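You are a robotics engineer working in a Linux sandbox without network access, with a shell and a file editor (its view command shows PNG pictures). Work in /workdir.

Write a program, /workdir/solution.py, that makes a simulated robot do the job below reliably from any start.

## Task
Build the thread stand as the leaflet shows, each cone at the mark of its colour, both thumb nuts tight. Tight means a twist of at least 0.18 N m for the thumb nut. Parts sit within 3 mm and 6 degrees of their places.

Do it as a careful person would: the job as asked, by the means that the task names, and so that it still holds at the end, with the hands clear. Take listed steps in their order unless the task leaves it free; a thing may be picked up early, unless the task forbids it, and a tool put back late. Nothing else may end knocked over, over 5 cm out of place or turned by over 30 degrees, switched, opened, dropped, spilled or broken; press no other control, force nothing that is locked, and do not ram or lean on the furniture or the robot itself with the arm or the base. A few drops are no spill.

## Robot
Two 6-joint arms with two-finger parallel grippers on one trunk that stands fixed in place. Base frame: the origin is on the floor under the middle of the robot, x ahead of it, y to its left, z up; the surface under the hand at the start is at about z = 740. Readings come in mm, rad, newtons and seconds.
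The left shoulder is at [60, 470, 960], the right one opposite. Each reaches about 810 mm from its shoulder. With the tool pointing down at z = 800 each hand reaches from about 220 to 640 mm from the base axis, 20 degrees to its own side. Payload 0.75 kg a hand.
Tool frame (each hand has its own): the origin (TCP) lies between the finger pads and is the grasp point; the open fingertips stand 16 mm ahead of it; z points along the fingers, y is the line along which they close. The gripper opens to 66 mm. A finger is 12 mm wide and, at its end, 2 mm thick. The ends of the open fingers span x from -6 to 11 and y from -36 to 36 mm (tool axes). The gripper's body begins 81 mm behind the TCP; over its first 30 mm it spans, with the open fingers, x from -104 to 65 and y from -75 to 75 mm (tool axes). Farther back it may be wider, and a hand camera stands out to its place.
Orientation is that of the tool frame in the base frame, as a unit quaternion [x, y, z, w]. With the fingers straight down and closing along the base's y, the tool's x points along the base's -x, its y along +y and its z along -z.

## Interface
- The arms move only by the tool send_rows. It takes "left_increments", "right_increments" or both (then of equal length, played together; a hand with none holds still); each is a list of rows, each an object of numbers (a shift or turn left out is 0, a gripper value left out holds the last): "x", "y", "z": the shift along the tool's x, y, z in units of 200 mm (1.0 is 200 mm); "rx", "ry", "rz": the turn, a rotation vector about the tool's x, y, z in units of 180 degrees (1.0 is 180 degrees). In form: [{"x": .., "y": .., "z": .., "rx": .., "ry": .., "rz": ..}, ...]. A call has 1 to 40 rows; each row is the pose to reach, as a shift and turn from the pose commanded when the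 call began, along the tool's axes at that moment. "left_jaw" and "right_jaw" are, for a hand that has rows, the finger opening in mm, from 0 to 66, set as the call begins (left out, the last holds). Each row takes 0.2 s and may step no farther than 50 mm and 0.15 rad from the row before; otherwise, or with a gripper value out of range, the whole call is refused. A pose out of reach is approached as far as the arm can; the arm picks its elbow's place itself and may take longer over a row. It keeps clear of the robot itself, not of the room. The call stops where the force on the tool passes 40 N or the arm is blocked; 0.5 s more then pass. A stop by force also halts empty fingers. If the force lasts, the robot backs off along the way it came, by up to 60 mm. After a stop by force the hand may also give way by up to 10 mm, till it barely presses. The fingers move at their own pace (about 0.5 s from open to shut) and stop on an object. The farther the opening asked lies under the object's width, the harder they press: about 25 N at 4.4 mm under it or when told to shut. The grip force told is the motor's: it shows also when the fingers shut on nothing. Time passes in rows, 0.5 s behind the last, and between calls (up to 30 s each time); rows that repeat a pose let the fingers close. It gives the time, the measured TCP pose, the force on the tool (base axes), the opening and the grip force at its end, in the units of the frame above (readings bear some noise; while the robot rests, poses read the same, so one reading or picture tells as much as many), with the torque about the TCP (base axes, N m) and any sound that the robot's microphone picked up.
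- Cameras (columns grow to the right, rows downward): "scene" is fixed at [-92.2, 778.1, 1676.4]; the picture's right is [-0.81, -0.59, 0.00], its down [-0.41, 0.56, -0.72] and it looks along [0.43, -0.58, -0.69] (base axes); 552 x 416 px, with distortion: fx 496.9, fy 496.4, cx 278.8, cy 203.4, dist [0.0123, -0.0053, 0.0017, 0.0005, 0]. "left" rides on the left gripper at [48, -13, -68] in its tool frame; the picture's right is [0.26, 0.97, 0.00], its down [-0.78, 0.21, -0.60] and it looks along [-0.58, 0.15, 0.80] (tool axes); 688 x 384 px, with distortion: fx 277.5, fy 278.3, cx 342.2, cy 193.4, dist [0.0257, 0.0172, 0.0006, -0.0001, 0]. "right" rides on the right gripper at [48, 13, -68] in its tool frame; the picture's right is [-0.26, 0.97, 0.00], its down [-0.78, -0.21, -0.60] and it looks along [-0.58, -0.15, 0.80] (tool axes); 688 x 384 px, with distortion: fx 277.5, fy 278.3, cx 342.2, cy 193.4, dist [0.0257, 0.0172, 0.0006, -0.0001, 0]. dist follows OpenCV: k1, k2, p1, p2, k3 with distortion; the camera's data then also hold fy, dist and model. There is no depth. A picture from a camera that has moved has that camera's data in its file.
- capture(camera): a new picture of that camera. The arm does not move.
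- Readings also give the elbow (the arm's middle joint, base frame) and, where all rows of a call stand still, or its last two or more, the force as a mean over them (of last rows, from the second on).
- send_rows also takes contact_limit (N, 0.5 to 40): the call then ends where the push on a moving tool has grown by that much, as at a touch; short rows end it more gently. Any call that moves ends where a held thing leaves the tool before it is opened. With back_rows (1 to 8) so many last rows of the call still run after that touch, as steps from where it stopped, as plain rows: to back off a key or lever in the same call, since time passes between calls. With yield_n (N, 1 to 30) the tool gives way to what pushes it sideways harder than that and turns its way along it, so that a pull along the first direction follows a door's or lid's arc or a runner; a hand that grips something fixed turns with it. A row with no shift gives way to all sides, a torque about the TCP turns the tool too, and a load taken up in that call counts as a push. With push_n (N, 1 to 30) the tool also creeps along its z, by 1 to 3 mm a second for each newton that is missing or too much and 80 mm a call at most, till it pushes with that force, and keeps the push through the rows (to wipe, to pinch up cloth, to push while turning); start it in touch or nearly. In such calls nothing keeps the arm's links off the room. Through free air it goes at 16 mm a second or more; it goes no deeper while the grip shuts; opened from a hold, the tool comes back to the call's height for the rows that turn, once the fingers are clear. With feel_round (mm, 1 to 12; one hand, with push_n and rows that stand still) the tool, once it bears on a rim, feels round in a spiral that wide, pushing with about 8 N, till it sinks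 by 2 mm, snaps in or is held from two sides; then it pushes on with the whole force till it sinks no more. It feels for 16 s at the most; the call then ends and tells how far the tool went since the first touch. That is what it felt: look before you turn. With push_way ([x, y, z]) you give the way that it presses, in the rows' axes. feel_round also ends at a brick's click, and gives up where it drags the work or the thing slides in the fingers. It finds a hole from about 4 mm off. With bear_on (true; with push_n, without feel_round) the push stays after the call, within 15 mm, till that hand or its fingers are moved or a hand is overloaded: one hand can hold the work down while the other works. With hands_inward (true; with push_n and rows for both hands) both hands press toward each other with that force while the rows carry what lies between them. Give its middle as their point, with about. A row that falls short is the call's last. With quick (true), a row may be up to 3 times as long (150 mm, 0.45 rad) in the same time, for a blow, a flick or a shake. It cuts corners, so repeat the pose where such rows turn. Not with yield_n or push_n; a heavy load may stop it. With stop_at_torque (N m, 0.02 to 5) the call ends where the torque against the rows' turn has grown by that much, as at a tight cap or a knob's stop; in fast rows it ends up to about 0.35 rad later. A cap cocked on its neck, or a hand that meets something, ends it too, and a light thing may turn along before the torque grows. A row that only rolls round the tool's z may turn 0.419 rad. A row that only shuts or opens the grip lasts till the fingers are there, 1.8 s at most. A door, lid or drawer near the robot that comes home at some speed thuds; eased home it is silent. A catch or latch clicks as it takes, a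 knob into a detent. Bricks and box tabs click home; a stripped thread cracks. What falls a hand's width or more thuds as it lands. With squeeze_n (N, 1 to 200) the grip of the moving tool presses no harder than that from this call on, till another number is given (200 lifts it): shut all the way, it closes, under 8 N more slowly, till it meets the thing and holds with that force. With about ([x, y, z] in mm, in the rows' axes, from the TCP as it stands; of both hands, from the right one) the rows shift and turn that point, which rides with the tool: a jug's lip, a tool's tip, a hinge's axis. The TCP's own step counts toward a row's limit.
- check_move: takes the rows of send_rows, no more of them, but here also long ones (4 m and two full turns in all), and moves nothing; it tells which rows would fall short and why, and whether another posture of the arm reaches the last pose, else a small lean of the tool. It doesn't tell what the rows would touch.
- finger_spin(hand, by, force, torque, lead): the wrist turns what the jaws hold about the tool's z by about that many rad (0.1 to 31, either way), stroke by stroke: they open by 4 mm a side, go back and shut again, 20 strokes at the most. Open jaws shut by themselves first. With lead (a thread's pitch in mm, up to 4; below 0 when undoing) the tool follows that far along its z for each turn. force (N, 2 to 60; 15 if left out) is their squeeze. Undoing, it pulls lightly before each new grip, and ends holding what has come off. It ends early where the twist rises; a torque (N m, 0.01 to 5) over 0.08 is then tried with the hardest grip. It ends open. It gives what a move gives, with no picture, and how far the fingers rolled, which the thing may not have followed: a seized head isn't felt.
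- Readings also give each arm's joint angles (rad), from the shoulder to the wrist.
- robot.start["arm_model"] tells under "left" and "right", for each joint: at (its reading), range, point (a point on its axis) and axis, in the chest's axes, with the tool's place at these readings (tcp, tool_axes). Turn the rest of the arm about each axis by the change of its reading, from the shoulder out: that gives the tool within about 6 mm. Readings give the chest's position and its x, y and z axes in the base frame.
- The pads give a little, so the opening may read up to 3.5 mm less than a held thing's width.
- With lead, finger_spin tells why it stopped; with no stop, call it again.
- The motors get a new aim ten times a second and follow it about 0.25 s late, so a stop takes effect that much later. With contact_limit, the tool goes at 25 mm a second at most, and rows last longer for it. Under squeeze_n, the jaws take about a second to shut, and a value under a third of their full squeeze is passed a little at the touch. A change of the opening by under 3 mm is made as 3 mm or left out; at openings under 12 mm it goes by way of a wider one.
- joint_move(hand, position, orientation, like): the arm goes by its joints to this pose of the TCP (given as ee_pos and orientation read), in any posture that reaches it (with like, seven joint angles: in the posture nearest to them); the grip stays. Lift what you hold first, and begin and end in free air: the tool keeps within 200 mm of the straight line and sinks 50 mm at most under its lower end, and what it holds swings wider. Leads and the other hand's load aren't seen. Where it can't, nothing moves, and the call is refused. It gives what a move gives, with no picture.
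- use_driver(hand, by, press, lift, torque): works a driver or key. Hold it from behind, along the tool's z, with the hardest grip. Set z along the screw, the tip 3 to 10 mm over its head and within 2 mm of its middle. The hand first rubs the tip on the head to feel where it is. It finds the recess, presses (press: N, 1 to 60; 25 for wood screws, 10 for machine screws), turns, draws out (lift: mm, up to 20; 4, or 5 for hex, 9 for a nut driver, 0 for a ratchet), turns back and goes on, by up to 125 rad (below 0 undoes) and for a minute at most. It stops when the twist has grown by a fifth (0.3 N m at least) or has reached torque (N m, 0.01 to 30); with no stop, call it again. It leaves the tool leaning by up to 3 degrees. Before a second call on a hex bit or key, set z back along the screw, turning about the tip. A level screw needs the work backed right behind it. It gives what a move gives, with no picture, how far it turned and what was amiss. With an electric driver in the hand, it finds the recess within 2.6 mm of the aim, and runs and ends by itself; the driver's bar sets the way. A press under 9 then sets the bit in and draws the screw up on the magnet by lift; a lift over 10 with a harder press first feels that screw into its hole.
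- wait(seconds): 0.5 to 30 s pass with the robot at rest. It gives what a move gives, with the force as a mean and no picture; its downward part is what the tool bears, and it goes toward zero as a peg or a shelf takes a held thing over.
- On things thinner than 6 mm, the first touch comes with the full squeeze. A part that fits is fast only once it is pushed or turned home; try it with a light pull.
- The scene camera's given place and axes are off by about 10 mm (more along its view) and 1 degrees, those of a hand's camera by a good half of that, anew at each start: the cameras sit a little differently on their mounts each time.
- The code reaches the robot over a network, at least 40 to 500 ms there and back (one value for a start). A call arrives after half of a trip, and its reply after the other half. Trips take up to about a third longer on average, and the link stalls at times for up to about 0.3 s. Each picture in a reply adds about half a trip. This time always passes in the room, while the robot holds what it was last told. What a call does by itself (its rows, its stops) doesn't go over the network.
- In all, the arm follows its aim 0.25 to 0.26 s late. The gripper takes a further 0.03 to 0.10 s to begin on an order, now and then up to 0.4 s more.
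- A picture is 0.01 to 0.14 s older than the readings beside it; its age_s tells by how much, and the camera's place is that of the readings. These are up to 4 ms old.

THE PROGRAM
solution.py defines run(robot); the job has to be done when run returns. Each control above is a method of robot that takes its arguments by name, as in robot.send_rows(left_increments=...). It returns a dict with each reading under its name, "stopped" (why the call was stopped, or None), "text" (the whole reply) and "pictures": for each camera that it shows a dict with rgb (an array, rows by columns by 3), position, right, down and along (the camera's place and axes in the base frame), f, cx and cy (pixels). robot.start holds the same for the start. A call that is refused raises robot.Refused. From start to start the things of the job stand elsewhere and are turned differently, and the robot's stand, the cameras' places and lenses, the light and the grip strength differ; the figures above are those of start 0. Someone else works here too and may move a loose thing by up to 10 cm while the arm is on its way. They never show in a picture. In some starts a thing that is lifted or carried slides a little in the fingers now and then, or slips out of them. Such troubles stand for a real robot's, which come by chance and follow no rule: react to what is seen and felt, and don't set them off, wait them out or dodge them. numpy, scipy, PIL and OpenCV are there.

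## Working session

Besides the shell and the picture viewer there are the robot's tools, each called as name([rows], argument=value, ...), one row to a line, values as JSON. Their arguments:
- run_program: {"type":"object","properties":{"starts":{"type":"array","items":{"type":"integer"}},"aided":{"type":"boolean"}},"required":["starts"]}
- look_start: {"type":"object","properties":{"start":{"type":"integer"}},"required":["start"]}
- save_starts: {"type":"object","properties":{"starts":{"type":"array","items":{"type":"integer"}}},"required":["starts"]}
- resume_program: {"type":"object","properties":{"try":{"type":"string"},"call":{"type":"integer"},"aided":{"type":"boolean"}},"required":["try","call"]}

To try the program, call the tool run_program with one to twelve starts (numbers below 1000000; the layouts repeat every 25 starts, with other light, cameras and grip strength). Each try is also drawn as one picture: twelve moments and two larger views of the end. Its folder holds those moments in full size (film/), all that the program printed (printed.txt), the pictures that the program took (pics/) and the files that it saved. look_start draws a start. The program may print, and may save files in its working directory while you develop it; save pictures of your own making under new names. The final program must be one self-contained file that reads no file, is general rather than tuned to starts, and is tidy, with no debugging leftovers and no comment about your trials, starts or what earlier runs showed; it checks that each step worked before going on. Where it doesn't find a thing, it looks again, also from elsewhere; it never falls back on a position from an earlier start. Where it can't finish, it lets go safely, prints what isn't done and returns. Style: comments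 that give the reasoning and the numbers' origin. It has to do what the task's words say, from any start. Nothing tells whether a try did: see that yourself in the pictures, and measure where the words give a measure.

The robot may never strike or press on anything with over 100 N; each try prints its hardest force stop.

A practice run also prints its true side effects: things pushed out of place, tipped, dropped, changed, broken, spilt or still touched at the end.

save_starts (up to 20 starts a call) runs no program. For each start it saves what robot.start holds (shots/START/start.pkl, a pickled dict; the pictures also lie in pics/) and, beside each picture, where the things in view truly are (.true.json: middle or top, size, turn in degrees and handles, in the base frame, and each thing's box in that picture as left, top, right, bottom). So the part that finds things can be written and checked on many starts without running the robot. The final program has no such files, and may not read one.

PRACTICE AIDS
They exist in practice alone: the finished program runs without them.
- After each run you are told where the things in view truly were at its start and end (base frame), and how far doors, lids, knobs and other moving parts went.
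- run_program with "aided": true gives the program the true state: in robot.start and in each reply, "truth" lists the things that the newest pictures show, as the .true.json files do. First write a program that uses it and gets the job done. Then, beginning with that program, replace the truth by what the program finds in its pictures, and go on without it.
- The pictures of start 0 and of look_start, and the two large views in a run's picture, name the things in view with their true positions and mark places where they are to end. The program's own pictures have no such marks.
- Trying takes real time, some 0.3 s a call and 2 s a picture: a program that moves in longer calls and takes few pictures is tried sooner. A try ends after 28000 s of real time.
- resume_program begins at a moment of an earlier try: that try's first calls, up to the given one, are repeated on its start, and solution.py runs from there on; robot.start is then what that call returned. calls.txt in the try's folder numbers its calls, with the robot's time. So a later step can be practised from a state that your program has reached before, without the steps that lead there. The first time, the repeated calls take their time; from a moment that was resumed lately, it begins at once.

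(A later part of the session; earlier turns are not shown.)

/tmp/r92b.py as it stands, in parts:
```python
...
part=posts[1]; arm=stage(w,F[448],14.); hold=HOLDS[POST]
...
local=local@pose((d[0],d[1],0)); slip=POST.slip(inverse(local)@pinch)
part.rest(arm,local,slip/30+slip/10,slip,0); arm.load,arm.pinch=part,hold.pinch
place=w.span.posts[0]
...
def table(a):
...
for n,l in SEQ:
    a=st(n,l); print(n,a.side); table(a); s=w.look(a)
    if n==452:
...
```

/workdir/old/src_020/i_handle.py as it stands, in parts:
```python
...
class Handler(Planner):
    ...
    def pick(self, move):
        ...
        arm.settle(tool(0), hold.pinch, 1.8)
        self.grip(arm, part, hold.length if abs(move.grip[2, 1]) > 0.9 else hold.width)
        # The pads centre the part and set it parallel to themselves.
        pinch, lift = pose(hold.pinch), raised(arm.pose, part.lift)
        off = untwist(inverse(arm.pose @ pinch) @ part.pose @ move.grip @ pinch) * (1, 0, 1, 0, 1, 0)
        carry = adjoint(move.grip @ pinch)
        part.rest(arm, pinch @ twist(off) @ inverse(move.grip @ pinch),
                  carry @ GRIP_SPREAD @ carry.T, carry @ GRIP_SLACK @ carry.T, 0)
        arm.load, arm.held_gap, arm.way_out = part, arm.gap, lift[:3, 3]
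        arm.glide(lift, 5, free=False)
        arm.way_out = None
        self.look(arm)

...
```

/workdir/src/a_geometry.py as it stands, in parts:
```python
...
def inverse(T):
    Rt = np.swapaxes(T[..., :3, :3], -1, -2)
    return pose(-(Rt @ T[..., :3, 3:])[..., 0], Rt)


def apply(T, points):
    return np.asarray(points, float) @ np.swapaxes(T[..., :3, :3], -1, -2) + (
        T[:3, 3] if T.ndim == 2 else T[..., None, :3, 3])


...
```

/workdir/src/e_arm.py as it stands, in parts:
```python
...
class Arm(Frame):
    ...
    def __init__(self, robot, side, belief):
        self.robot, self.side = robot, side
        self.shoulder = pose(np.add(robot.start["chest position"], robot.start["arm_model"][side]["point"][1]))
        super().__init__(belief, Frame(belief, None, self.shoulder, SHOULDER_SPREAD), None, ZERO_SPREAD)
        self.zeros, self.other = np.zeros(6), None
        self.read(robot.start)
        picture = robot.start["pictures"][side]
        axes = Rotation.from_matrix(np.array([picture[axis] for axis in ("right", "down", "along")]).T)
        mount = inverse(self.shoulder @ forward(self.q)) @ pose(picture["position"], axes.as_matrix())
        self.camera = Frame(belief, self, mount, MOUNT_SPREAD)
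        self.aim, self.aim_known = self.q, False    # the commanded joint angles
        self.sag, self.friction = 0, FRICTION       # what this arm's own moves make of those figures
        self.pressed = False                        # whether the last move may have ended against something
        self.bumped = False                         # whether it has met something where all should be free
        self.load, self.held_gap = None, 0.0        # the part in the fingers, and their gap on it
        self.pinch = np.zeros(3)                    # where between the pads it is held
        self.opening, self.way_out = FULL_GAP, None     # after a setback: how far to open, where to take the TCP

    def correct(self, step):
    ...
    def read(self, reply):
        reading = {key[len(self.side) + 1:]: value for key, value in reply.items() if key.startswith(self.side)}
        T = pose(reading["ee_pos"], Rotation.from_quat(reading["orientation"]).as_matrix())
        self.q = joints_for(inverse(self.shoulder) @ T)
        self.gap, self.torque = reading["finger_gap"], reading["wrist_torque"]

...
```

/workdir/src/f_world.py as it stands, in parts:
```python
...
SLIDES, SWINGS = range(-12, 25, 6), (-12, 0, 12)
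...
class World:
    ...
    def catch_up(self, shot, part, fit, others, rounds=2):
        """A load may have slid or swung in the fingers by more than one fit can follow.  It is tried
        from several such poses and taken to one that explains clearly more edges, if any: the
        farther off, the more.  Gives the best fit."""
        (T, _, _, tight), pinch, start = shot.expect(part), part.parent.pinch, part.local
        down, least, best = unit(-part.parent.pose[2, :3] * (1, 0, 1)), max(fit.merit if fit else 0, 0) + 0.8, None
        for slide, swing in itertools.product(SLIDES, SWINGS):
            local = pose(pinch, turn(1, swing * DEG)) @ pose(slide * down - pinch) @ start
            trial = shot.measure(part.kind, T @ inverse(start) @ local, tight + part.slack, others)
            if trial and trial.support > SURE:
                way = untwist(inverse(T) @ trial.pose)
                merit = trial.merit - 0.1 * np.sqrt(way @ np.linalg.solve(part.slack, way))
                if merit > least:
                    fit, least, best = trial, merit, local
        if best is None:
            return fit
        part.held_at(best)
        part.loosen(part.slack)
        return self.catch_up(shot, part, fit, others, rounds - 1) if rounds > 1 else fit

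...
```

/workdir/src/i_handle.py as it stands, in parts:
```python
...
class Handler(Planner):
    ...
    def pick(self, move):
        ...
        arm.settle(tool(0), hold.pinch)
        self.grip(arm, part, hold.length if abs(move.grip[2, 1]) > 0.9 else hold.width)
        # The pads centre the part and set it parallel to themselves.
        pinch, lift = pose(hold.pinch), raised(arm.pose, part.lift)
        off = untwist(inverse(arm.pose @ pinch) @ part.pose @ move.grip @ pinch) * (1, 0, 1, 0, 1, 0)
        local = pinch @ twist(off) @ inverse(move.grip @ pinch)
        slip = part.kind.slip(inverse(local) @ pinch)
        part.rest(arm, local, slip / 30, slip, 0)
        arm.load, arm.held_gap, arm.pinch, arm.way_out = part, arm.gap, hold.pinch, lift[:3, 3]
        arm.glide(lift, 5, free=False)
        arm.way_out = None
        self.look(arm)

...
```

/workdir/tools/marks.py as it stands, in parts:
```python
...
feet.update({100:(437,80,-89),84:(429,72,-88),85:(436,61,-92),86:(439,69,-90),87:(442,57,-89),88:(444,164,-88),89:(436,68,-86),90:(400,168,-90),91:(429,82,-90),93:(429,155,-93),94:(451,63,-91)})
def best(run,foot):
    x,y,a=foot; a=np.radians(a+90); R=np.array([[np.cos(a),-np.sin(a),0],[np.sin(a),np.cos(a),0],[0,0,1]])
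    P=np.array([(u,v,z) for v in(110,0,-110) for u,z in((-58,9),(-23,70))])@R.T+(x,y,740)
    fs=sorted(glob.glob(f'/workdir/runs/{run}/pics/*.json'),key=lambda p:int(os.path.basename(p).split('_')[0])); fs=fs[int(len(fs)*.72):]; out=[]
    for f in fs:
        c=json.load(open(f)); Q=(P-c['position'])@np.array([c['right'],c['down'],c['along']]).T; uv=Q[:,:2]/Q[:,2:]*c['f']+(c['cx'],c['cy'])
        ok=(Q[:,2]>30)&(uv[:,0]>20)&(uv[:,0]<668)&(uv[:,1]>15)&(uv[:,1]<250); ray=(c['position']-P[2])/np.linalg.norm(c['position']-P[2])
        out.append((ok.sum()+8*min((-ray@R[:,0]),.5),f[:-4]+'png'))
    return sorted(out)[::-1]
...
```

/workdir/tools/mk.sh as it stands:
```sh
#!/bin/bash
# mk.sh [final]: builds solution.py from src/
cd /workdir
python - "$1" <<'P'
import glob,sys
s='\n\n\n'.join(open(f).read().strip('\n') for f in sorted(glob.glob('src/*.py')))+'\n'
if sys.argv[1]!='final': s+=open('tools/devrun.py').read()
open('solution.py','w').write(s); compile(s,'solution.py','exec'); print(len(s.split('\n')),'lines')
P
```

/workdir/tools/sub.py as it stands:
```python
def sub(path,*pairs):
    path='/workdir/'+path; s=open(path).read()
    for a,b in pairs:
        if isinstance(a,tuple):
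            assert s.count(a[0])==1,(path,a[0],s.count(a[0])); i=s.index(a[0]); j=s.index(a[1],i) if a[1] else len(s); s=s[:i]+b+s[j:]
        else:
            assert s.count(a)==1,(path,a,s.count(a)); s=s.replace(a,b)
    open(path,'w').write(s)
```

```bash
cd /workdir && python3 - <<'E'
exec(open('tools/sub.py').read())
sub('src/e_arm.py',('''        self.pinch = np.zeros(3)                    # where between the pads it is held
''','''        self.pinch = np.zeros(3)                    # where between the pads it is held
        self.pinched = np.zeros(3)                  # the point of the part that was there at the grip
'''))
sub('src/f_world.py',('''        for slide, swing in itertools.product(SLIDES, SWINGS):
''','''        # A long slide may have been an illusion, as when a post's end is taken for the mouth of its socket.
        back = down @ (pinch - apply(start, part.parent.pinched))
        for slide, swing in itertools.product([*SLIDES, back] if back < SLIDES[0] else SLIDES, SWINGS):
'''))
sub('src/i_handle.py',('''        arm.load, arm.held_gap, arm.pinch, arm.way_out = part, arm.gap, hold.pinch, lift[:3, 3]
''','''        arm.load, arm.held_gap, arm.way_out = part, arm.gap, lift[:3, 3]
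        arm.pinch, arm.pinched = hold.pinch, apply(inverse(local), hold.pinch)
'''))
s=open('/tmp/r92b.py').read()
s=s.replace("arm.load,arm.pinch=part,hold.pinch","arm.load,arm.pinch=part,hold.pinch; arm.pinched=apply(inverse(local),hold.pinch)").replace("table(a); s=","s=")
open('/tmp/r92c.py','w').write(s)
E
grep -n "\.load, \|\.load = \|\.pinch\b" src/*.py; sed -n '/^def apply/,/^$/p' src/a_geometry.py; time OMP_NUM_THREADS=1 python3 /tmp/r92c.py | tail -24
```

```text
src/e_arm.py:45:        self.load, self.held_gap = None, 0.0        # the part in the fingers, and their gap on it
src/e_arm.py:46:        self.pinch = np.zeros(3)                    # where between the pads it is held
src/f_world.py:111:        self.local, self.slack = local, self.kind.slip(inverse(local) @ pose(self.parent.pinch))
src/f_world.py:318:        (T, _, _, tight), pinch, start = shot.expect(part), part.parent.pinch, part.local
src/h_plan.py:12:        self.pinch = np.array([3.2, 0.0, 16 - reach])       # the pads' middle line is at x = 3.2
src/h_plan.py:18:        self.grips = self.grips @ pose(-self.pinch)
src/i_handle.py:169:        arm.settle(tool(0), hold.pinch)
src/i_handle.py:172:        pinch, lift = pose(hold.pinch), raised(arm.pose, part.lift)
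src/i_handle.py:177:        arm.load, arm.held_gap, arm.way_out = part, arm.gap, lift[:3, 3]
src/i_handle.py:178:        arm.pinch, arm.pinched = hold.pinch, apply(inverse(local), hold.pinch)
src/i_handle.py:208:        part, planned, offset = arm.load, place.pose, (0, 0)
src/i_handle.py:245:        part, hunt = arm.load, Hunt(catch)
src/i_handle.py:259:        part, way_out = arm.load, backed(arm.pose, APPROACH)
src/i_handle.py:261:        arm.load, arm.way_out = None, way_out[:3, 3]
src/j_job.py:295:            part, arm.load = arm.load, None
def apply(T, points):
    return np.asarray(points, float) @ np.swapaxes(T[..., :3, :3], -1, -2) + (
        T[:3, 3] if T.ndim == 2 else T[..., None, :3, 3])

pinch in post [ -2.58  -1.11 163.64]
448 left
    grip at [ -2.8  -0.2 164.3] off [121.8   9.6  28.8]
450 left
    grip at [ -3.1  -0.3 164.4] off [ 9.2  2.6 43.5]
452 right
FORCED
    grip at [ -1.3  -0.2 186.8] off [ 1.8  2.6 21. ]
458 right
    grip at [ -1.7  -0.1 180.2] off [-3.4  1.2 20.5]
459 left
    grip at [ -2.6  -0.4 164.1] off [-9.5 -1.3 36.9]
461 right
    grip at [ -1.5  -0.6 163.5] off [-4.  -1.9 46.6]
462 left
    grip at [ -1.4  -0.4 163.1] off [-4.2 -2.5 47.1]
466 right
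    grip at [ -1.6  -0.4 163.1] off [-5.8  1.5 34. ]
467 left
    grip at [ -1.6  -0.4 163.1] off [-5.8  1.6 34. ]
470 right
    grip at [ -1.7  -0.4 162.4] off [-6.8  1.5 25.6]
471 left
    grip at [ -1.5  -0.2 162.4] off [-6.7  1.6 25.5]
real	0m34.029s
user	0m33.620s
sys	0m0.358s
```

```bash
cd /workdir && cat runs/035_start84/printed.txt; grep -n -i "slip\|left the\|stop" runs/035_start84/calls.txt | head
```

```text
Setback: the left arm fell short: stopped in row 5 (left hand): the held thing left the tool; the commanded pose is now the measured one
The thread stand is built and both thumb nuts are tight.
```

```bash
cd /workdir && tools/mk.sh final && awk 'length>120' solution.py | wc -l && python3 -m pyflakes solution.py 2>/dev/null; python3 -c "import ast;ast.parse(open('solution.py').read())" && diff old/solution_031.py solution.py; cp solution.py old/solution_036.py; cp -r src old/src_036
```

```text
2561 lines
0
829a830
>         self.pinched = np.zeros(3)                  # the point of the part that was there at the grip
1322c1323,1325
<         for slide, swing in itertools.product(SLIDES, SWINGS):
---
>         # A long slide may have been an illusion, as when a post's end is taken for the mouth of its socket.
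>         back = down @ (pinch - apply(start, part.parent.pinched))
>         for slide, swing in itertools.product([*SLIDES, back] if back < SLIDES[0] else SLIDES, SWINGS):
2060c2063,2064
<         arm.load, arm.held_gap, arm.pinch, arm.way_out = part, arm.gap, hold.pinch, lift[:3, 3]
---
>         arm.load, arm.held_gap, arm.way_out = part, arm.gap, lift[:3, 3]
>         arm.pinch, arm.pinched = hold.pinch, apply(inverse(local), hold.pinch)
```

run_program(starts=[92,117,45,46,47,48,49,101,102,103,104], aided=false)

```text
start 92: the program ran to its end; ended at 1781 s after 1024 calls; force stops 0; side effects: none; picture: runs/037_start92/film.png
truly, at the start (base frame, mm): thread stand foot middle [430.0, 56.0, 797.0], turned -90.0 degrees; square post middle [547.0, 253.0, 866.0], turned -97.0 degrees; square post middle [606.0, 246.0, 866.0], turned -97.0 degrees; cone dish middle [333.0, -228.0, 750.0], turned -177.0 degrees; cone holder middle [546.0, 116.0, 757.0], turned -100.0 degrees; binding thread cone middle [580.0, 367.0, 824.0], turned -87.0 degrees; cone dish middle [495.0, -235.0, 750.0], turned -85.0 degrees; cone holder middle [707.0, 355.0, 757.0], turned -81.0 degrees; binding thread cone middle [292.0, 416.0, 824.0], turned -66.0 degrees; cone dish middle [645.0, -250.0, 750.0], turned -166.0 degrees; cone holder middle [536.0, 32.0, 757.0], turned -71.0 degrees; binding thread cone middle [448.0, 356.0, 824.0], turned 18.0 degrees; thread guide bar middle [293.0, 127.0, 758.0], turned -91.0 degrees; thumb nut middle [568.0, -44.0, 749.0], turned -85.0 degrees; thumb nut middle [597.0, -97.0, 749.0], turned -55.0 degrees; toothed pulley middle [320.0, 645.0, 750.0], turned -90.0 degrees
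truly, at the end (base frame, mm): thread stand foot middle [430.0, 56.0, 797.0], turned -90.0 degrees; square post middle [428.0, -131.0, 874.0], turned -93.0 degrees; square post middle [431.0, 244.0, 875.0], turned -93.0 degrees; cone dish middle [431.0, 166.0, 766.0], turned 78.0 degrees; binding thread cone middle [430.0, 167.0, 843.0], turned -102.0 degrees; cone dish middle [429.0, -53.0, 766.0], turned -160.0 degrees; binding thread cone middle [429.0, 56.0, 843.0], turned -96.0 degrees; cone dish middle [430.0, 56.0, 766.0], turned -121.0 degrees; binding thread cone middle [428.0, -53.0, 843.0], turned 4.0 degrees; thread guide bar middle [431.0, 57.0, 975.0], turned -90.0 degrees; thumb nut middle [428.0, -131.0, 988.0], turned -27.0 degrees; thumb nut middle [431.0, 244.0, 988.0], turned -7.0 degrees; chain divider middle [370.0, -390.0, 755.0], turned -85.0 degrees; knurled nut middle [320.0, 565.0, 750.0], turned -90.0 degrees; toothed pulley middle [320.0, 645.0, 750.0], turned -90.0 degrees; chain divider middle [430.0, -390.0, 755.0], turned -88.0 degrees
Setback: the left hand has come down on something
The thread stand is built and both thumb nuts are tight.

start 117: the program ran to its end; ended at 1628 s after 979 calls; force stops 0; side effects: none; picture: runs/037_start117/film.png
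truly, at the start (base frame, mm): thread stand foot middle [430.0, 57.0, 797.0], turned -90.0 degrees; square post middle [546.0, 253.0, 866.0], turned -97.0 degrees; square post middle [606.0, 247.0, 866.0], turned -97.0 degrees; cone dish middle [333.0, -228.0, 750.0], turned -177.0 degrees; cone holder middle [545.0, 116.0, 757.0], turned -100.0 degrees; binding thread cone middle [580.0, 367.0, 824.0], turned -87.0 degrees; cone dish middle [495.0, -235.0, 750.0], turned -85.0 degrees; cone holder middle [706.0, 356.0, 757.0], turned -81.0 degrees; binding thread cone middle [292.0, 416.0, 824.0], turned -66.0 degrees; cone dish middle [645.0, -250.0, 750.0], turned -166.0 degrees; cone holder middle [536.0, 33.0, 757.0], turned -71.0 degrees; binding thread cone middle [448.0, 356.0, 824.0], turned 18.0 degrees; thread guide bar middle [293.0, 127.0, 758.0], turned -91.0 degrees; thumb nut middle [568.0, -44.0, 749.0], turned -85.0 degrees; thumb nut middle [597.0, -97.0, 749.0], turned -55.0 degrees; toothed pulley middle [320.0, 645.0, 750.0], turned -90.0 degrees
truly, at the end (base frame, mm): thread stand foot middle [430.0, 57.0, 797.0], turned -90.0 degrees; square post middle [432.0, 243.0, 875.0], turned -93.0 degrees; square post middle [429.0, -130.0, 875.0], turned -93.0 degrees; cone dish middle [430.0, 167.0, 766.0], turned 93.0 degrees; binding thread cone middle [432.0, 167.0, 843.0], turned -72.0 degrees; cone dish middle [429.0, -54.0, 766.0], turned -160.0 degrees; binding thread cone middle [430.0, 55.0, 843.0], turned -97.0 degrees; cone dish middle [429.0, 56.0, 766.0], turned -121.0 degrees; binding thread cone middle [429.0, -54.0, 843.0], turned 4.0 degrees; thread guide bar middle [432.0, 57.0, 975.0], turned -90.0 degrees; thumb nut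 middle [430.0, -129.0, 989.0], turned -149.0 degrees; thumb nut middle [432.0, 243.0, 988.0], turned 52.0 degrees; chain divider middle [370.0, -390.0, 755.0], turned -85.0 degrees; knurled nut middle [320.0, 565.0, 750.0], turned -90.0 degrees; chain divider middle [430.0, -390.0, 755.0], turned -88.0 degrees; chain divider middle [490.0, -390.0, 755.0], turned -98.0 degrees
The thread stand is built and both thumb nuts are tight.

start 45: the program ran to its end; ended at 1656 s after 922 calls; force stops 0; side effects: none; picture: runs/037_start45/film.png
truly, at the start (base frame, mm): thread stand foot middle [426.0, 58.0, 797.0], turned -91.0 degrees; square post middle [550.0, 253.0, 866.0], turned -90.0 degrees; square post middle [610.0, 253.0, 866.0], turned -90.0 degrees; cone dish middle [320.0, -268.0, 750.0], turned -135.0 degrees; cone holder middle [566.0, 172.0, 757.0], turned -152.0 degrees; binding thread cone middle [605.0, 356.0, 824.0], turned -57.0 degrees; cone dish middle [476.0, -238.0, 750.0], turned -85.0 degrees; cone holder middle [596.0, -69.0, 757.0], turned -11.0 degrees; binding thread cone middle [286.0, 364.0, 824.0], turned 38.0 degrees; cone dish middle [629.0, -224.0, 750.0], turned -91.0 degrees; cone holder middle [596.0, 47.0, 757.0], turned 10.0 degrees; binding thread cone middle [446.0, 353.0, 824.0], turned 16.0 degrees; thread guide bar middle [296.0, 44.0, 758.0], turned -88.0 degrees; thumb nut middle [530.0, 16.0, 749.0], turned -145.0 degrees; thumb nut middle [577.0, -118.0, 749.0], turned -15.0 degrees; bar rest middle [296.0, 44.0, 747.0], turned -88.0 degrees
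truly, at the end (base frame, mm): thread stand foot middle [426.0, 58.0, 797.0], turned -91.0 degrees; square post middle [421.0, -129.0, 874.0], turned 176.0 degrees; square post middle [430.0, 245.0, 874.0], turned -94.0 degrees; cone dish middle [423.0, -51.0, 766.0], turned -2.0 degrees; binding thread cone middle [430.0, 168.0, 843.0], turned -29.0 degrees; cone dish middle [428.0, 168.0, 766.0], turned -72.0 degrees; binding thread cone middle [427.0, 59.0, 843.0], turned 21.0 degrees; cone dish middle [426.0, 58.0, 766.0], turned -48.0 degrees; binding thread cone middle [423.0, -53.0, 843.0], turned 1.0 degrees; thread guide bar middle [426.0, 58.0, 975.0], turned -91.0 degrees; thumb nut middle [430.0, 245.0, 988.0], turned -101.0 degrees; thumb nut middle [421.0, -129.0, 988.0], turned -68.0 degrees; chain divider middle [370.0, -390.0, 755.0], turned -85.0 degrees; knurled nut middle [320.0, 565.0, 750.0], turned -90.0 degrees; toothed pulley middle [320.0, 645.0, 750.0], turned -90.0 degrees; chain divider middle [430.0, -390.0, 755.0], turned -88.0 degrees
Setback: the thumb nut has been moved
The thread stand is built and both thumb nuts are tight.

start 46: the program ran to its end; ended at 1469 s after 929 calls; force stops 0; side effects: none; picture: runs/037_start46/film.png
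truly, at the start (base frame, mm): thread stand foot middle [432.0, 112.0, 797.0], turned -90.0 degrees; square post middle [536.0, 285.0, 866.0], turned -90.0 degrees; square post middle [596.0, 285.0, 866.0], turned -90.0 degrees; cone dish middle [309.0, -185.0, 750.0], turned -1.0 degrees; cone holder middle [584.0, 54.0, 757.0], turned -117.0 degrees; binding thread cone middle [615.0, 400.0, 824.0], turned -107.0 degrees; cone dish middle [510.0, -194.0, 750.0], turned 68.0 degrees; cone holder middle [266.0, 285.0, 757.0], turned -53.0 degrees; binding thread cone middle [306.0, 413.0, 824.0], turned 176.0 degrees; cone dish middle [677.0, -190.0, 750.0], turned 113.0 degrees; cone holder middle [592.0, 177.0, 757.0], turned -58.0 degrees; binding thread cone middle [449.0, 395.0, 824.0], turned -76.0 degrees; thread guide bar middle [320.0, 118.0, 758.0], turned -90.0 degrees; thumb nut middle [599.0, -16.0, 749.0], turned 47.0 degrees; thumb nut middle [542.0, -75.0, 749.0], turned -64.0 degrees; bar rest middle [320.0, 118.0, 747.0], turned -90.0 degrees
truly, at the end (base frame, mm): thread stand foot middle [432.0, 112.0, 797.0], turned -90.0 degrees; square post middle [432.0, -74.0, 875.0], turned 177.0 degrees; square post middle [433.0, 299.0, 875.0], turned -93.0 degrees; cone dish middle [432.0, 113.0, 766.0], turned 104.0 degrees; binding thread cone middle [432.0, 221.0, 843.0], turned -93.0 degrees; cone dish middle [432.0, 223.0, 766.0], turned 37.0 degrees; binding thread cone middle [432.0, 111.0, 843.0], turned 146.0 degrees; cone dish middle [431.0, 2.0, 766.0], turned 143.0 degrees; binding thread cone middle [431.0, 1.0, 843.0], turned -107.0 degrees; thread guide bar middle [433.0, 112.0, 975.0], turned -90.0 degrees; thumb nut middle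 [432.0, -74.0, 988.0], turned 132.0 degrees; thumb nut middle [434.0, 299.0, 988.0], turned -34.0 degrees; chain divider middle [370.0, -340.0, 755.0], turned -85.0 degrees; chain divider middle [430.0, -340.0, 755.0], turned -88.0 degrees; scrap tray middle [445.0, 553.0, 755.0], turned -90.0 degrees; chain divider middle [490.0, -340.0, 755.0], turned -98.0 degrees
The thread stand is built and both thumb nuts are tight.

start 47: the program ran to its end; ended at 1735 s after 901 calls; force stops 0; side effects: none; picture: runs/037_start47/film.png
truly, at the start (base frame, mm): thread stand foot middle [427.0, 24.0, 797.0], turned -91.0 degrees; square post middle [537.0, 167.0, 866.0], turned -85.0 degrees; square post middle [596.0, 172.0, 866.0], turned -85.0 degrees; cone dish middle [345.0, -273.0, 750.0], turned -89.0 degrees; cone holder middle [567.0, 303.0, 757.0], turned 160.0 degrees; binding thread cone middle [708.0, 310.0, 824.0], turned -173.0 degrees; cone dish middle [474.0, -263.0, 750.0], turned -85.0 degrees; cone holder middle [599.0, 81.0, 757.0], turned -2.0 degrees; binding thread cone middle [300.0, 308.0, 824.0], turned 98.0 degrees; cone dish middle [633.0, -290.0, 750.0], turned -101.0 degrees; cone holder middle [524.0, -5.0, 757.0], turned -109.0 degrees; binding thread cone middle [464.0, 311.0, 824.0], turned 5.0 degrees; thread guide bar middle [292.0, 24.0, 758.0], turned -90.0 degrees; thumb nut middle [600.0, -49.0, 749.0], turned -80.0 degrees; thumb nut middle [547.0, -140.0, 749.0], turned 21.0 degrees; bar rest middle [292.0, 24.0, 747.0], turned -90.0 degrees
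truly, at the end (base frame, mm): thread stand foot middle [427.0, 24.0, 797.0], turned -91.0 degrees; square post middle [428.0, 211.0, 874.0], turned -93.0 degrees; square post middle [425.0, -163.0, 874.0], turned -93.0 degrees; cone dish middle [427.0, 24.0, 766.0], turned 91.0 degrees; binding thread cone middle [429.0, 134.0, 843.0], turned -112.0 degrees; cone dish middle [428.0, 134.0, 766.0], turned -41.0 degrees; binding thread cone middle [428.0, 23.0, 843.0], turned 83.0 degrees; cone dish middle [426.0, -85.0, 766.0], turned 4.0 degrees; binding thread cone middle [426.0, -87.0, 843.0], turned 103.0 degrees; thread guide bar middle [427.0, 24.0, 975.0], turned -90.0 degrees; thumb nut middle [425.0, -163.0, 988.0], turned 31.0 degrees; thumb nut middle [428.0, 211.0, 988.0], turned 79.0 degrees; chain divider middle [370.0, -440.0, 755.0], turned -85.0 degrees; chain divider middle [430.0, -440.0, 755.0], turned -88.0 degrees; chain divider middle [490.0, -440.0, 755.0], turned -98.0 degrees; scrap tray middle [445.0, 453.0, 755.0], turned -90.0 degrees
Setback: the left camera does not show the foot
The thread stand is built and both thumb nuts are tight.

start 48: the program ran to its end; ended at 1788 s after 901 calls; force stops 0; side effects: none; picture: runs/037_start48/film.png
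truly, at the start (base frame, mm): thread stand foot middle [436.0, 123.0, 797.0], turned -94.0 degrees; square post middle [550.0, 303.0, 866.0], turned -90.0 degrees; square post middle [610.0, 303.0, 866.0], turned -90.0 degrees; cone dish middle [323.0, -189.0, 750.0], turned -83.0 degrees; cone holder middle [556.0, 217.0, 757.0], turned 141.0 degrees; binding thread cone middle [648.0, 412.0, 824.0], turned -82.0 degrees; cone dish middle [466.0, -159.0, 750.0], turned -89.0 degrees; cone holder middle [588.0, 113.0, 757.0], turned 87.0 degrees; binding thread cone middle [295.0, 471.0, 824.0], turned 23.0 degrees; cone dish middle [624.0, -196.0, 750.0], turned 0.0 degrees; cone holder middle [549.0, -19.0, 757.0], turned -169.0 degrees; binding thread cone middle [430.0, 408.0, 824.0], turned 78.0 degrees; thread guide bar middle [286.0, 103.0, 758.0], turned -90.0 degrees; thumb nut middle [551.0, 47.0, 749.0], turned -96.0 degrees; thumb nut middle [614.0, 16.0, 749.0], turned -90.0 degrees; wheel middle [430.0, 855.0, 751.0], turned -90.0 degrees
truly, at the end (base frame, mm): thread stand foot middle [436.0, 123.0, 797.0], turned -94.0 degrees; square post middle [423.0, -63.0, 874.0], turned 174.0 degrees; square post middle [449.0, 310.0, 874.0], turned -96.0 degrees; cone dish middle [443.0, 233.0, 766.0], turned 18.0 degrees; binding thread cone middle [444.0, 233.0, 843.0], turned -70.0 degrees; cone dish middle [436.0, 123.0, 766.0], turned 162.0 degrees; binding thread cone middle [436.0, 123.0, 843.0], turned -26.0 degrees; cone dish middle [429.0, 14.0, 766.0], turned 26.0 degrees; binding thread cone middle [429.0, 12.0, 843.0], turned 44.0 degrees; thread guide bar middle [437.0, 122.0, 975.0], turned -94.0 degrees; thumb nut middle [449.0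, 309.0, 988.0], turned 113.0 degrees; thumb nut middle [423.0, -63.0, 988.0], turned -117.0 degrees; chain divider middle [370.0, -340.0, 755.0], turned -85.0 degrees; knurled nut middle [320.0, 615.0, 750.0], turned -90.0 degrees; chain divider middle [430.0, -340.0, 755.0], turned -88.0 degrees; toothed pulley middle [320.0, 695.0, 750.0], turned -90.0 degrees
The thread stand is built and both thumb nuts are tight.

start 49: the program ran to its end; ended at 1938 s after 1041 calls; force stops 0; side effects: none; picture: runs/037_start49/film.png
truly, at the start (base frame, mm): thread stand foot middle [447.0, 165.0, 797.0], turned -90.0 degrees; square post middle [546.0, 344.0, 866.0], turned -83.0 degrees; square post middle [605.0, 351.0, 866.0], turned -83.0 degrees; cone dish middle [319.0, -135.0, 750.0], turned 0.0 degrees; cone holder middle [590.0, 268.0, 757.0], turned 127.0 degrees; binding thread cone middle [663.0, 460.0, 824.0], turned -70.0 degrees; cone dish middle [463.0, -137.0, 750.0], turned -95.0 degrees; cone holder middle [539.0, 209.0, 757.0], turned -177.0 degrees; binding thread cone middle [335.0, 456.0, 824.0], turned -41.0 degrees; cone dish middle [677.0, -130.0, 750.0], turned 16.0 degrees; cone holder middle [558.0, 106.0, 757.0], turned 133.0 degrees; binding thread cone middle [466.0, 452.0, 824.0], turned 10.0 degrees; thread guide bar middle [310.0, 136.0, 758.0], turned -81.0 degrees; thumb nut middle [554.0, 43.0, 749.0], turned -99.0 degrees; thumb nut middle [586.0, -18.0, 749.0], turned 158.0 degrees; toothed pulley middle [320.0, 745.0, 750.0], turned -90.0 degrees
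truly, at the end (base frame, mm): thread stand foot middle [447.0, 165.0, 797.0], turned -90.0 degrees; square post middle [448.0, -22.0, 874.0], turned 177.0 degrees; square post middle [447.0, 352.0, 874.0], turned -92.0 degrees; cone dish middle [447.0, 55.0, 766.0], turned 45.0 degrees; binding thread cone middle [448.0, 276.0, 843.0], turned -40.0 degrees; cone dish middle [448.0, 275.0, 766.0], turned 102.0 degrees; binding thread cone middle [448.0, 164.0, 843.0], turned -83.0 degrees; cone dish middle [448.0, 165.0, 766.0], turned -163.0 degrees; binding thread cone middle [448.0, 53.0, 843.0], turned -36.0 degrees; thread guide bar middle [448.0, 166.0, 975.0], turned -90.0 degrees; thumb nut middle [447.0, 352.0, 988.0], turned -114.0 degrees; thumb nut middle [448.0, -22.0, 988.0], turned 140.0 degrees; chain divider middle [370.0, -290.0, 755.0], turned -85.0 degrees; knurled nut middle [320.0, 665.0, 750.0], turned -90.0 degrees; chain divider middle [430.0, -290.0, 755.0], turned -88.0 degrees; toothed pulley middle [320.0, 745.0, 750.0], turned -90.0 degrees
Setback: the dish has been moved
Setback: the left arm fell short: stopped in row 7 (left hand): the held thing left the tool; the commanded pose is now the measured one
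The thread stand is built and both thumb nuts are tight.

start 101: the program ran to its end; ended at 2193 s after 1052 calls; force stops 0; side effects: none; picture: runs/037_start101/film.png
truly, at the start (base frame, mm): thread stand foot middle [448.0, 104.0, 797.0], turned -91.0 degrees; square post middle [550.0, 303.0, 866.0], turned -90.0 degrees; square post middle [610.0, 303.0, 866.0], turned -90.0 degrees; cone dish middle [312.0, -195.0, 750.0], turned 51.0 degrees; cone holder middle [559.0, 103.0, 757.0], turned -8.0 degrees; binding thread cone middle [604.0, 399.0, 824.0], turned -84.0 degrees; cone dish middle [497.0, -173.0, 750.0], turned -88.0 degrees; cone holder middle [587.0, 180.0, 757.0], turned -175.0 degrees; binding thread cone middle [313.0, 411.0, 824.0], turned 136.0 degrees; cone dish middle [690.0, -244.0, 750.0], turned 95.0 degrees; cone holder middle [610.0, 98.0, 757.0], turned 67.0 degrees; binding thread cone middle [453.0, 406.0, 824.0], turned 3.0 degrees; thread guide bar middle [316.0, 116.0, 758.0], turned -78.0 degrees; thumb nut middle [549.0, -10.0, 749.0], turned -81.0 degrees; thumb nut middle [588.0, -212.0, 749.0], turned 104.0 degrees; bar rest middle [316.0, 116.0, 747.0], turned -78.0 degrees
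truly, at the end (base frame, mm): thread stand foot middle [448.0, 104.0, 797.0], turned -91.0 degrees; square post middle [446.0, -83.0, 874.0], turned 176.0 degrees; square post middle [450.0, 291.0, 874.0], turned -91.0 degrees; cone dish middle [448.0, 104.0, 766.0], turned -129.0 degrees; binding thread cone middle [451.0, 214.0, 843.0], turned -55.0 degrees; cone dish middle [449.0, 213.0, 766.0], turned 20.0 degrees; binding thread cone middle [449.0, 103.0, 843.0], turned 106.0 degrees; cone dish middle [447.0, -6.0, 766.0], turned 140.0 degrees; binding thread cone middle [447.0, -7.0, 843.0], turned -27.0 degrees; thread guide bar middle [448.0, 104.0, 975.0], turned -90.0 degrees; thumb nut middle [446.0, -83.0, 988.0], turned 156.0 degrees; thumb nut middle [450.0, 291.0, 988.0], turned 153.0 degrees; chain divider middle [370.0, -340.0, 755.0], turned -85.0 degrees; chain divider middle [430.0, -340.0, 755.0], turned -88.0 degrees; scrap tray middle [445.0, 553.0, 755.0], turned -90.0 degrees; chain divider middle [490.0, -340.0, 755.0], turned -98.0 degrees
The thread stand is built and both thumb nuts are tight.

start 102: the program ran to its end; ended at 1605 s after 996 calls; force stops 0; side effects: none; picture: runs/037_start102/film.png
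truly, at the start (base frame, mm): thread stand foot middle [435.0, 118.0, 797.0], turned -88.0 degrees; square post middle [550.0, 303.0, 866.0], turned -90.0 degrees; square post middle [610.0, 303.0, 866.0], turned -90.0 degrees; cone dish middle [299.0, -193.0, 750.0], turned 140.0 degrees; cone holder middle [550.0, 183.0, 757.0], turned 167.0 degrees; binding thread cone middle [654.0, 403.0, 824.0], turned 17.0 degrees; cone dish middle [484.0, -193.0, 750.0], turned 95.0 degrees; cone holder middle [610.0, 148.0, 757.0], turned 177.0 degrees; binding thread cone middle [315.0, 416.0, 824.0], turned 66.0 degrees; cone dish middle [699.0, -200.0, 750.0], turned -127.0 degrees; cone holder middle [538.0, 2.0, 757.0], turned 35.0 degrees; binding thread cone middle [486.0, 418.0, 824.0], turned 17.0 degrees; thread guide bar middle [305.0, 117.0, 758.0], turned -93.0 degrees; thumb nut middle [569.0, 80.0, 749.0], turned 41.0 degrees; thumb nut middle [562.0, -57.0, 749.0], turned -143.0 degrees; bar rest middle [305.0, 117.0, 747.0], turned -93.0 degrees
truly, at the end (base frame, mm): thread stand foot middle [435.0, 118.0, 797.0], turned -88.0 degrees; square post middle [441.0, -69.0, 874.0], turned 179.0 degrees; square post middle [430.0, 305.0, 874.0], turned -91.0 degrees; cone dish middle [435.0, 117.0, 766.0], turned -84.0 degrees; binding thread cone middle [432.0, 229.0, 843.0], turned 35.0 degrees; cone dish middle [431.0, 227.0, 766.0], turned -109.0 degrees; binding thread cone middle [436.0, 117.0, 843.0], turned 38.0 degrees; cone dish middle [438.0, 8.0, 766.0], turned -112.0 degrees; binding thread cone middle [439.0, 8.0, 843.0], turned -30.0 degrees; thread guide bar middle [435.0, 118.0, 975.0], turned -88.0 degrees; thumb nut middle [441.0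, -69.0, 988.0], turned -78.0 degrees; thumb nut middle [430.0, 305.0, 988.0], turned -5.0 degrees; chain divider middle [370.0, -340.0, 755.0], turned -85.0 degrees; chain divider middle [430.0, -340.0, 755.0], turned -88.0 degrees; scrap tray middle [445.0, 553.0, 755.0], turned -90.0 degrees; chain divider middle [490.0, -340.0, 755.0], turned -98.0 degrees
Setback: the dish has been moved
Setback: the dish has been moved
The thread stand is built and both thumb nuts are tight.

start 103: the program ran to its end; ended at 1536 s after 973 calls; force stops 0; side effects: none; picture: runs/037_start103/film.png
truly, at the start (base frame, mm): thread stand foot middle [426.0, 158.0, 797.0], turned -91.0 degrees; square post middle [549.0, 356.0, 866.0], turned -86.0 degrees; square post middle [609.0, 360.0, 866.0], turned -86.0 degrees; cone dish middle [319.0, -122.0, 750.0], turned -2.0 degrees; cone holder middle [555.0, 284.0, 757.0], turned -61.0 degrees; binding thread cone middle [616.0, 466.0, 824.0], turned -58.0 degrees; cone dish middle [485.0, -137.0, 750.0], turned -88.0 degrees; cone holder middle [562.0, 200.0, 757.0], turned -84.0 degrees; binding thread cone middle [290.0, 504.0, 824.0], turned 36.0 degrees; cone dish middle [647.0, -124.0, 750.0], turned -90.0 degrees; cone holder middle [571.0, 141.0, 757.0], turned 91.0 degrees; binding thread cone middle [477.0, 460.0, 824.0], turned -1.0 degrees; thread guide bar middle [302.0, 191.0, 758.0], turned -95.0 degrees; thumb nut middle [565.0, 48.0, 749.0], turned 66.0 degrees; thumb nut middle [560.0, -40.0, 749.0], turned 76.0 degrees; toothed pulley middle [320.0, 745.0, 750.0], turned -90.0 degrees
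truly, at the end (base frame, mm): thread stand foot middle [426.0, 158.0, 797.0], turned -91.0 degrees; square post middle [422.0, -29.0, 874.0], turned 176.0 degrees; square post middle [430.0, 345.0, 874.0], turned -94.0 degrees; cone dish middle [429.0, 268.0, 766.0], turned -169.0 degrees; binding thread cone middle [429.0, 270.0, 843.0], turned -46.0 degrees; cone dish middle [426.0, 159.0, 766.0], turned -45.0 degrees; binding thread cone middle [427.0, 159.0, 843.0], turned -26.0 degrees; cone dish middle [424.0, 48.0, 766.0], turned -61.0 degrees; binding thread cone middle [425.0, 47.0, 843.0], turned -47.0 degrees; thread guide bar middle [426.0, 158.0, 975.0], turned -91.0 degrees; thumb nut middle [430.0, 345.0, 988.0], turned 68.0 degrees; thumb nut middle [422.0, -29.0, 988.0], turned 47.0 degrees; chain divider middle [370.0, -290.0, 755.0], turned -85.0 degrees; knurled nut middle [320.0, 665.0, 750.0], turned -90.0 degrees; chain divider middle [430.0, -290.0, 755.0], turned -88.0 degrees; toothed pulley middle [320.0, 745.0, 750.0], turned -90.0 degrees
The thread stand is built and both thumb nuts are tight.

start 104: the program ran to its end; ended at 1542 s after 939 calls; force stops 0; side effects: none; picture: runs/037_start104/film.png
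truly, at the start (base frame, mm): thread stand foot middle [426.0, 68.0, 797.0], turned -91.0 degrees; square post middle [527.0, 237.0, 866.0], turned -92.0 degrees; square post middle [587.0, 236.0, 866.0], turned -92.0 degrees; cone dish middle [325.0, -241.0, 750.0], turned 1.0 degrees; cone holder middle [555.0, 329.0, 757.0], turned 66.0 degrees; binding thread cone middle [665.0, 356.0, 824.0], turned 129.0 degrees; cone dish middle [478.0, -241.0, 750.0], turned 135.0 degrees; cone holder middle [555.0, 93.0, 757.0], turned -48.0 degrees; binding thread cone middle [296.0, 429.0, 824.0], turned 46.0 degrees; cone dish middle [651.0, -236.0, 750.0], turned 10.0 degrees; cone holder middle [590.0, -6.0, 757.0], turned -89.0 degrees; binding thread cone middle [429.0, 370.0, 824.0], turned 6.0 degrees; thread guide bar middle [294.0, 48.0, 758.0], turned -91.0 degrees; thumb nut middle [529.0, -71.0, 749.0], turned 161.0 degrees; thumb nut middle [578.0, -122.0, 749.0], turned 9.0 degrees; toothed pulley middle [320.0, 645.0, 750.0], turned -90.0 degrees
truly, at the end (base frame, mm): thread stand foot middle [426.0, 68.0, 797.0], turned -91.0 degrees; square post middle [423.0, -120.0, 875.0], turned 176.0 degrees; square post middle [430.0, 255.0, 875.0], turned -94.0 degrees; cone dish middle [423.0, -42.0, 766.0], turned -120.0 degrees; binding thread cone middle [428.0, 178.0, 843.0], turned 112.0 degrees; cone dish middle [428.0, 178.0, 766.0], turned 164.0 degrees; binding thread cone middle [428.0, 68.0, 843.0], turned 19.0 degrees; cone dish middle [426.0, 68.0, 766.0], turned 53.0 degrees; binding thread cone middle [425.0, -41.0, 843.0], turned -61.0 degrees; thread guide bar middle [427.0, 68.0, 975.0], turned -91.0 degrees; thumb nut middle [431.0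, 255.0, 988.0], turned -156.0 degrees; thumb nut middle [423.0, -120.0, 988.0], turned -13.0 degrees; chain divider middle [370.0, -390.0, 755.0], turned -85.0 degrees; knurled nut middle [320.0, 565.0, 750.0], turned -90.0 degrees; toothed pulley middle [320.0, 645.0, 750.0], turned -90.0 degrees; chain divider middle [430.0, -390.0, 755.0], turned -88.0 degrees
The thread stand is built and both thumb nuts are tight.
```

```bash
cd /workdir && cmp solution.py old/solution_036.py && cmp solution.py runs/037_start104/solution.py && echo same && python3 - <<'E'
import cv2,sys,glob
sys.path.insert(0,'tools'); from mont import mont
ims=[];lab=[]
for s in (92,117,45,46,47,48,49,101,102,103,104):
    fs=sorted(glob.glob(f'runs/037_start{s}/film/*'))
    if s==92: print(fs)
E
sed -i 's/^def best/feet.update({92:(430,56,-90),117:(430,57,-90),45:(426,58,-91),46:(432,112,-90),47:(427,24,-91),48:(436,123,-94),49:(447,165,-90),101:(448,104,-91),102:(435,118,-88),103:(426,158,-91),104:(426,68,-91)})\ndef best/' tools/marks.py && OMP_NUM_THREADS=1 python3 tools/marks.py /tmp/m1.png 0 92 117 45 46 47 48 && OMP_NUM_THREADS=1 python3 tools/marks.py /tmp/m2.png 0 49 101 102 103 104; grep -n joint_move runs/037_start49/calls.txt runs/037_start92/calls.txt runs/035_start84/calls.txt
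```

```text
same
['runs/037_start92/film/00_0s.png', 'runs/037_start92/film/01_72s.png', 'runs/037_start92/film/02_110s.png', 'runs/037_start92/film/03_178s.png', 'runs/037_start92/film/04_284s.png', 'runs/037_start92/film/05_398s.png', 'runs/037_start92/film/06_643s.png', 'runs/037_start92/film/07_839s.png', 'runs/037_start92/film/08_1036s.png', 'runs/037_start92/film/09_1280s.png', 'runs/037_start92/film/10_1501s.png', 'runs/037_start92/film/11_1781s.png']
runs/037_start49/calls.txt:1:1 0.9 s joint_move
runs/037_start49/calls.txt:3:3 6.3 s joint_move
runs/037_start49/calls.txt:494:494 984.8 s joint_move
runs/037_start92/calls.txt:1:1 1.3 s joint_move
runs/037_start92/calls.txt:3:3 6.0 s joint_move
runs/035_start84/calls.txt:1:1 0.8 s joint_move
runs/035_start84/calls.txt:3:3 5.2 s joint_move
runs/035_start84/calls.txt:544:544 942.4 s joint_move
```

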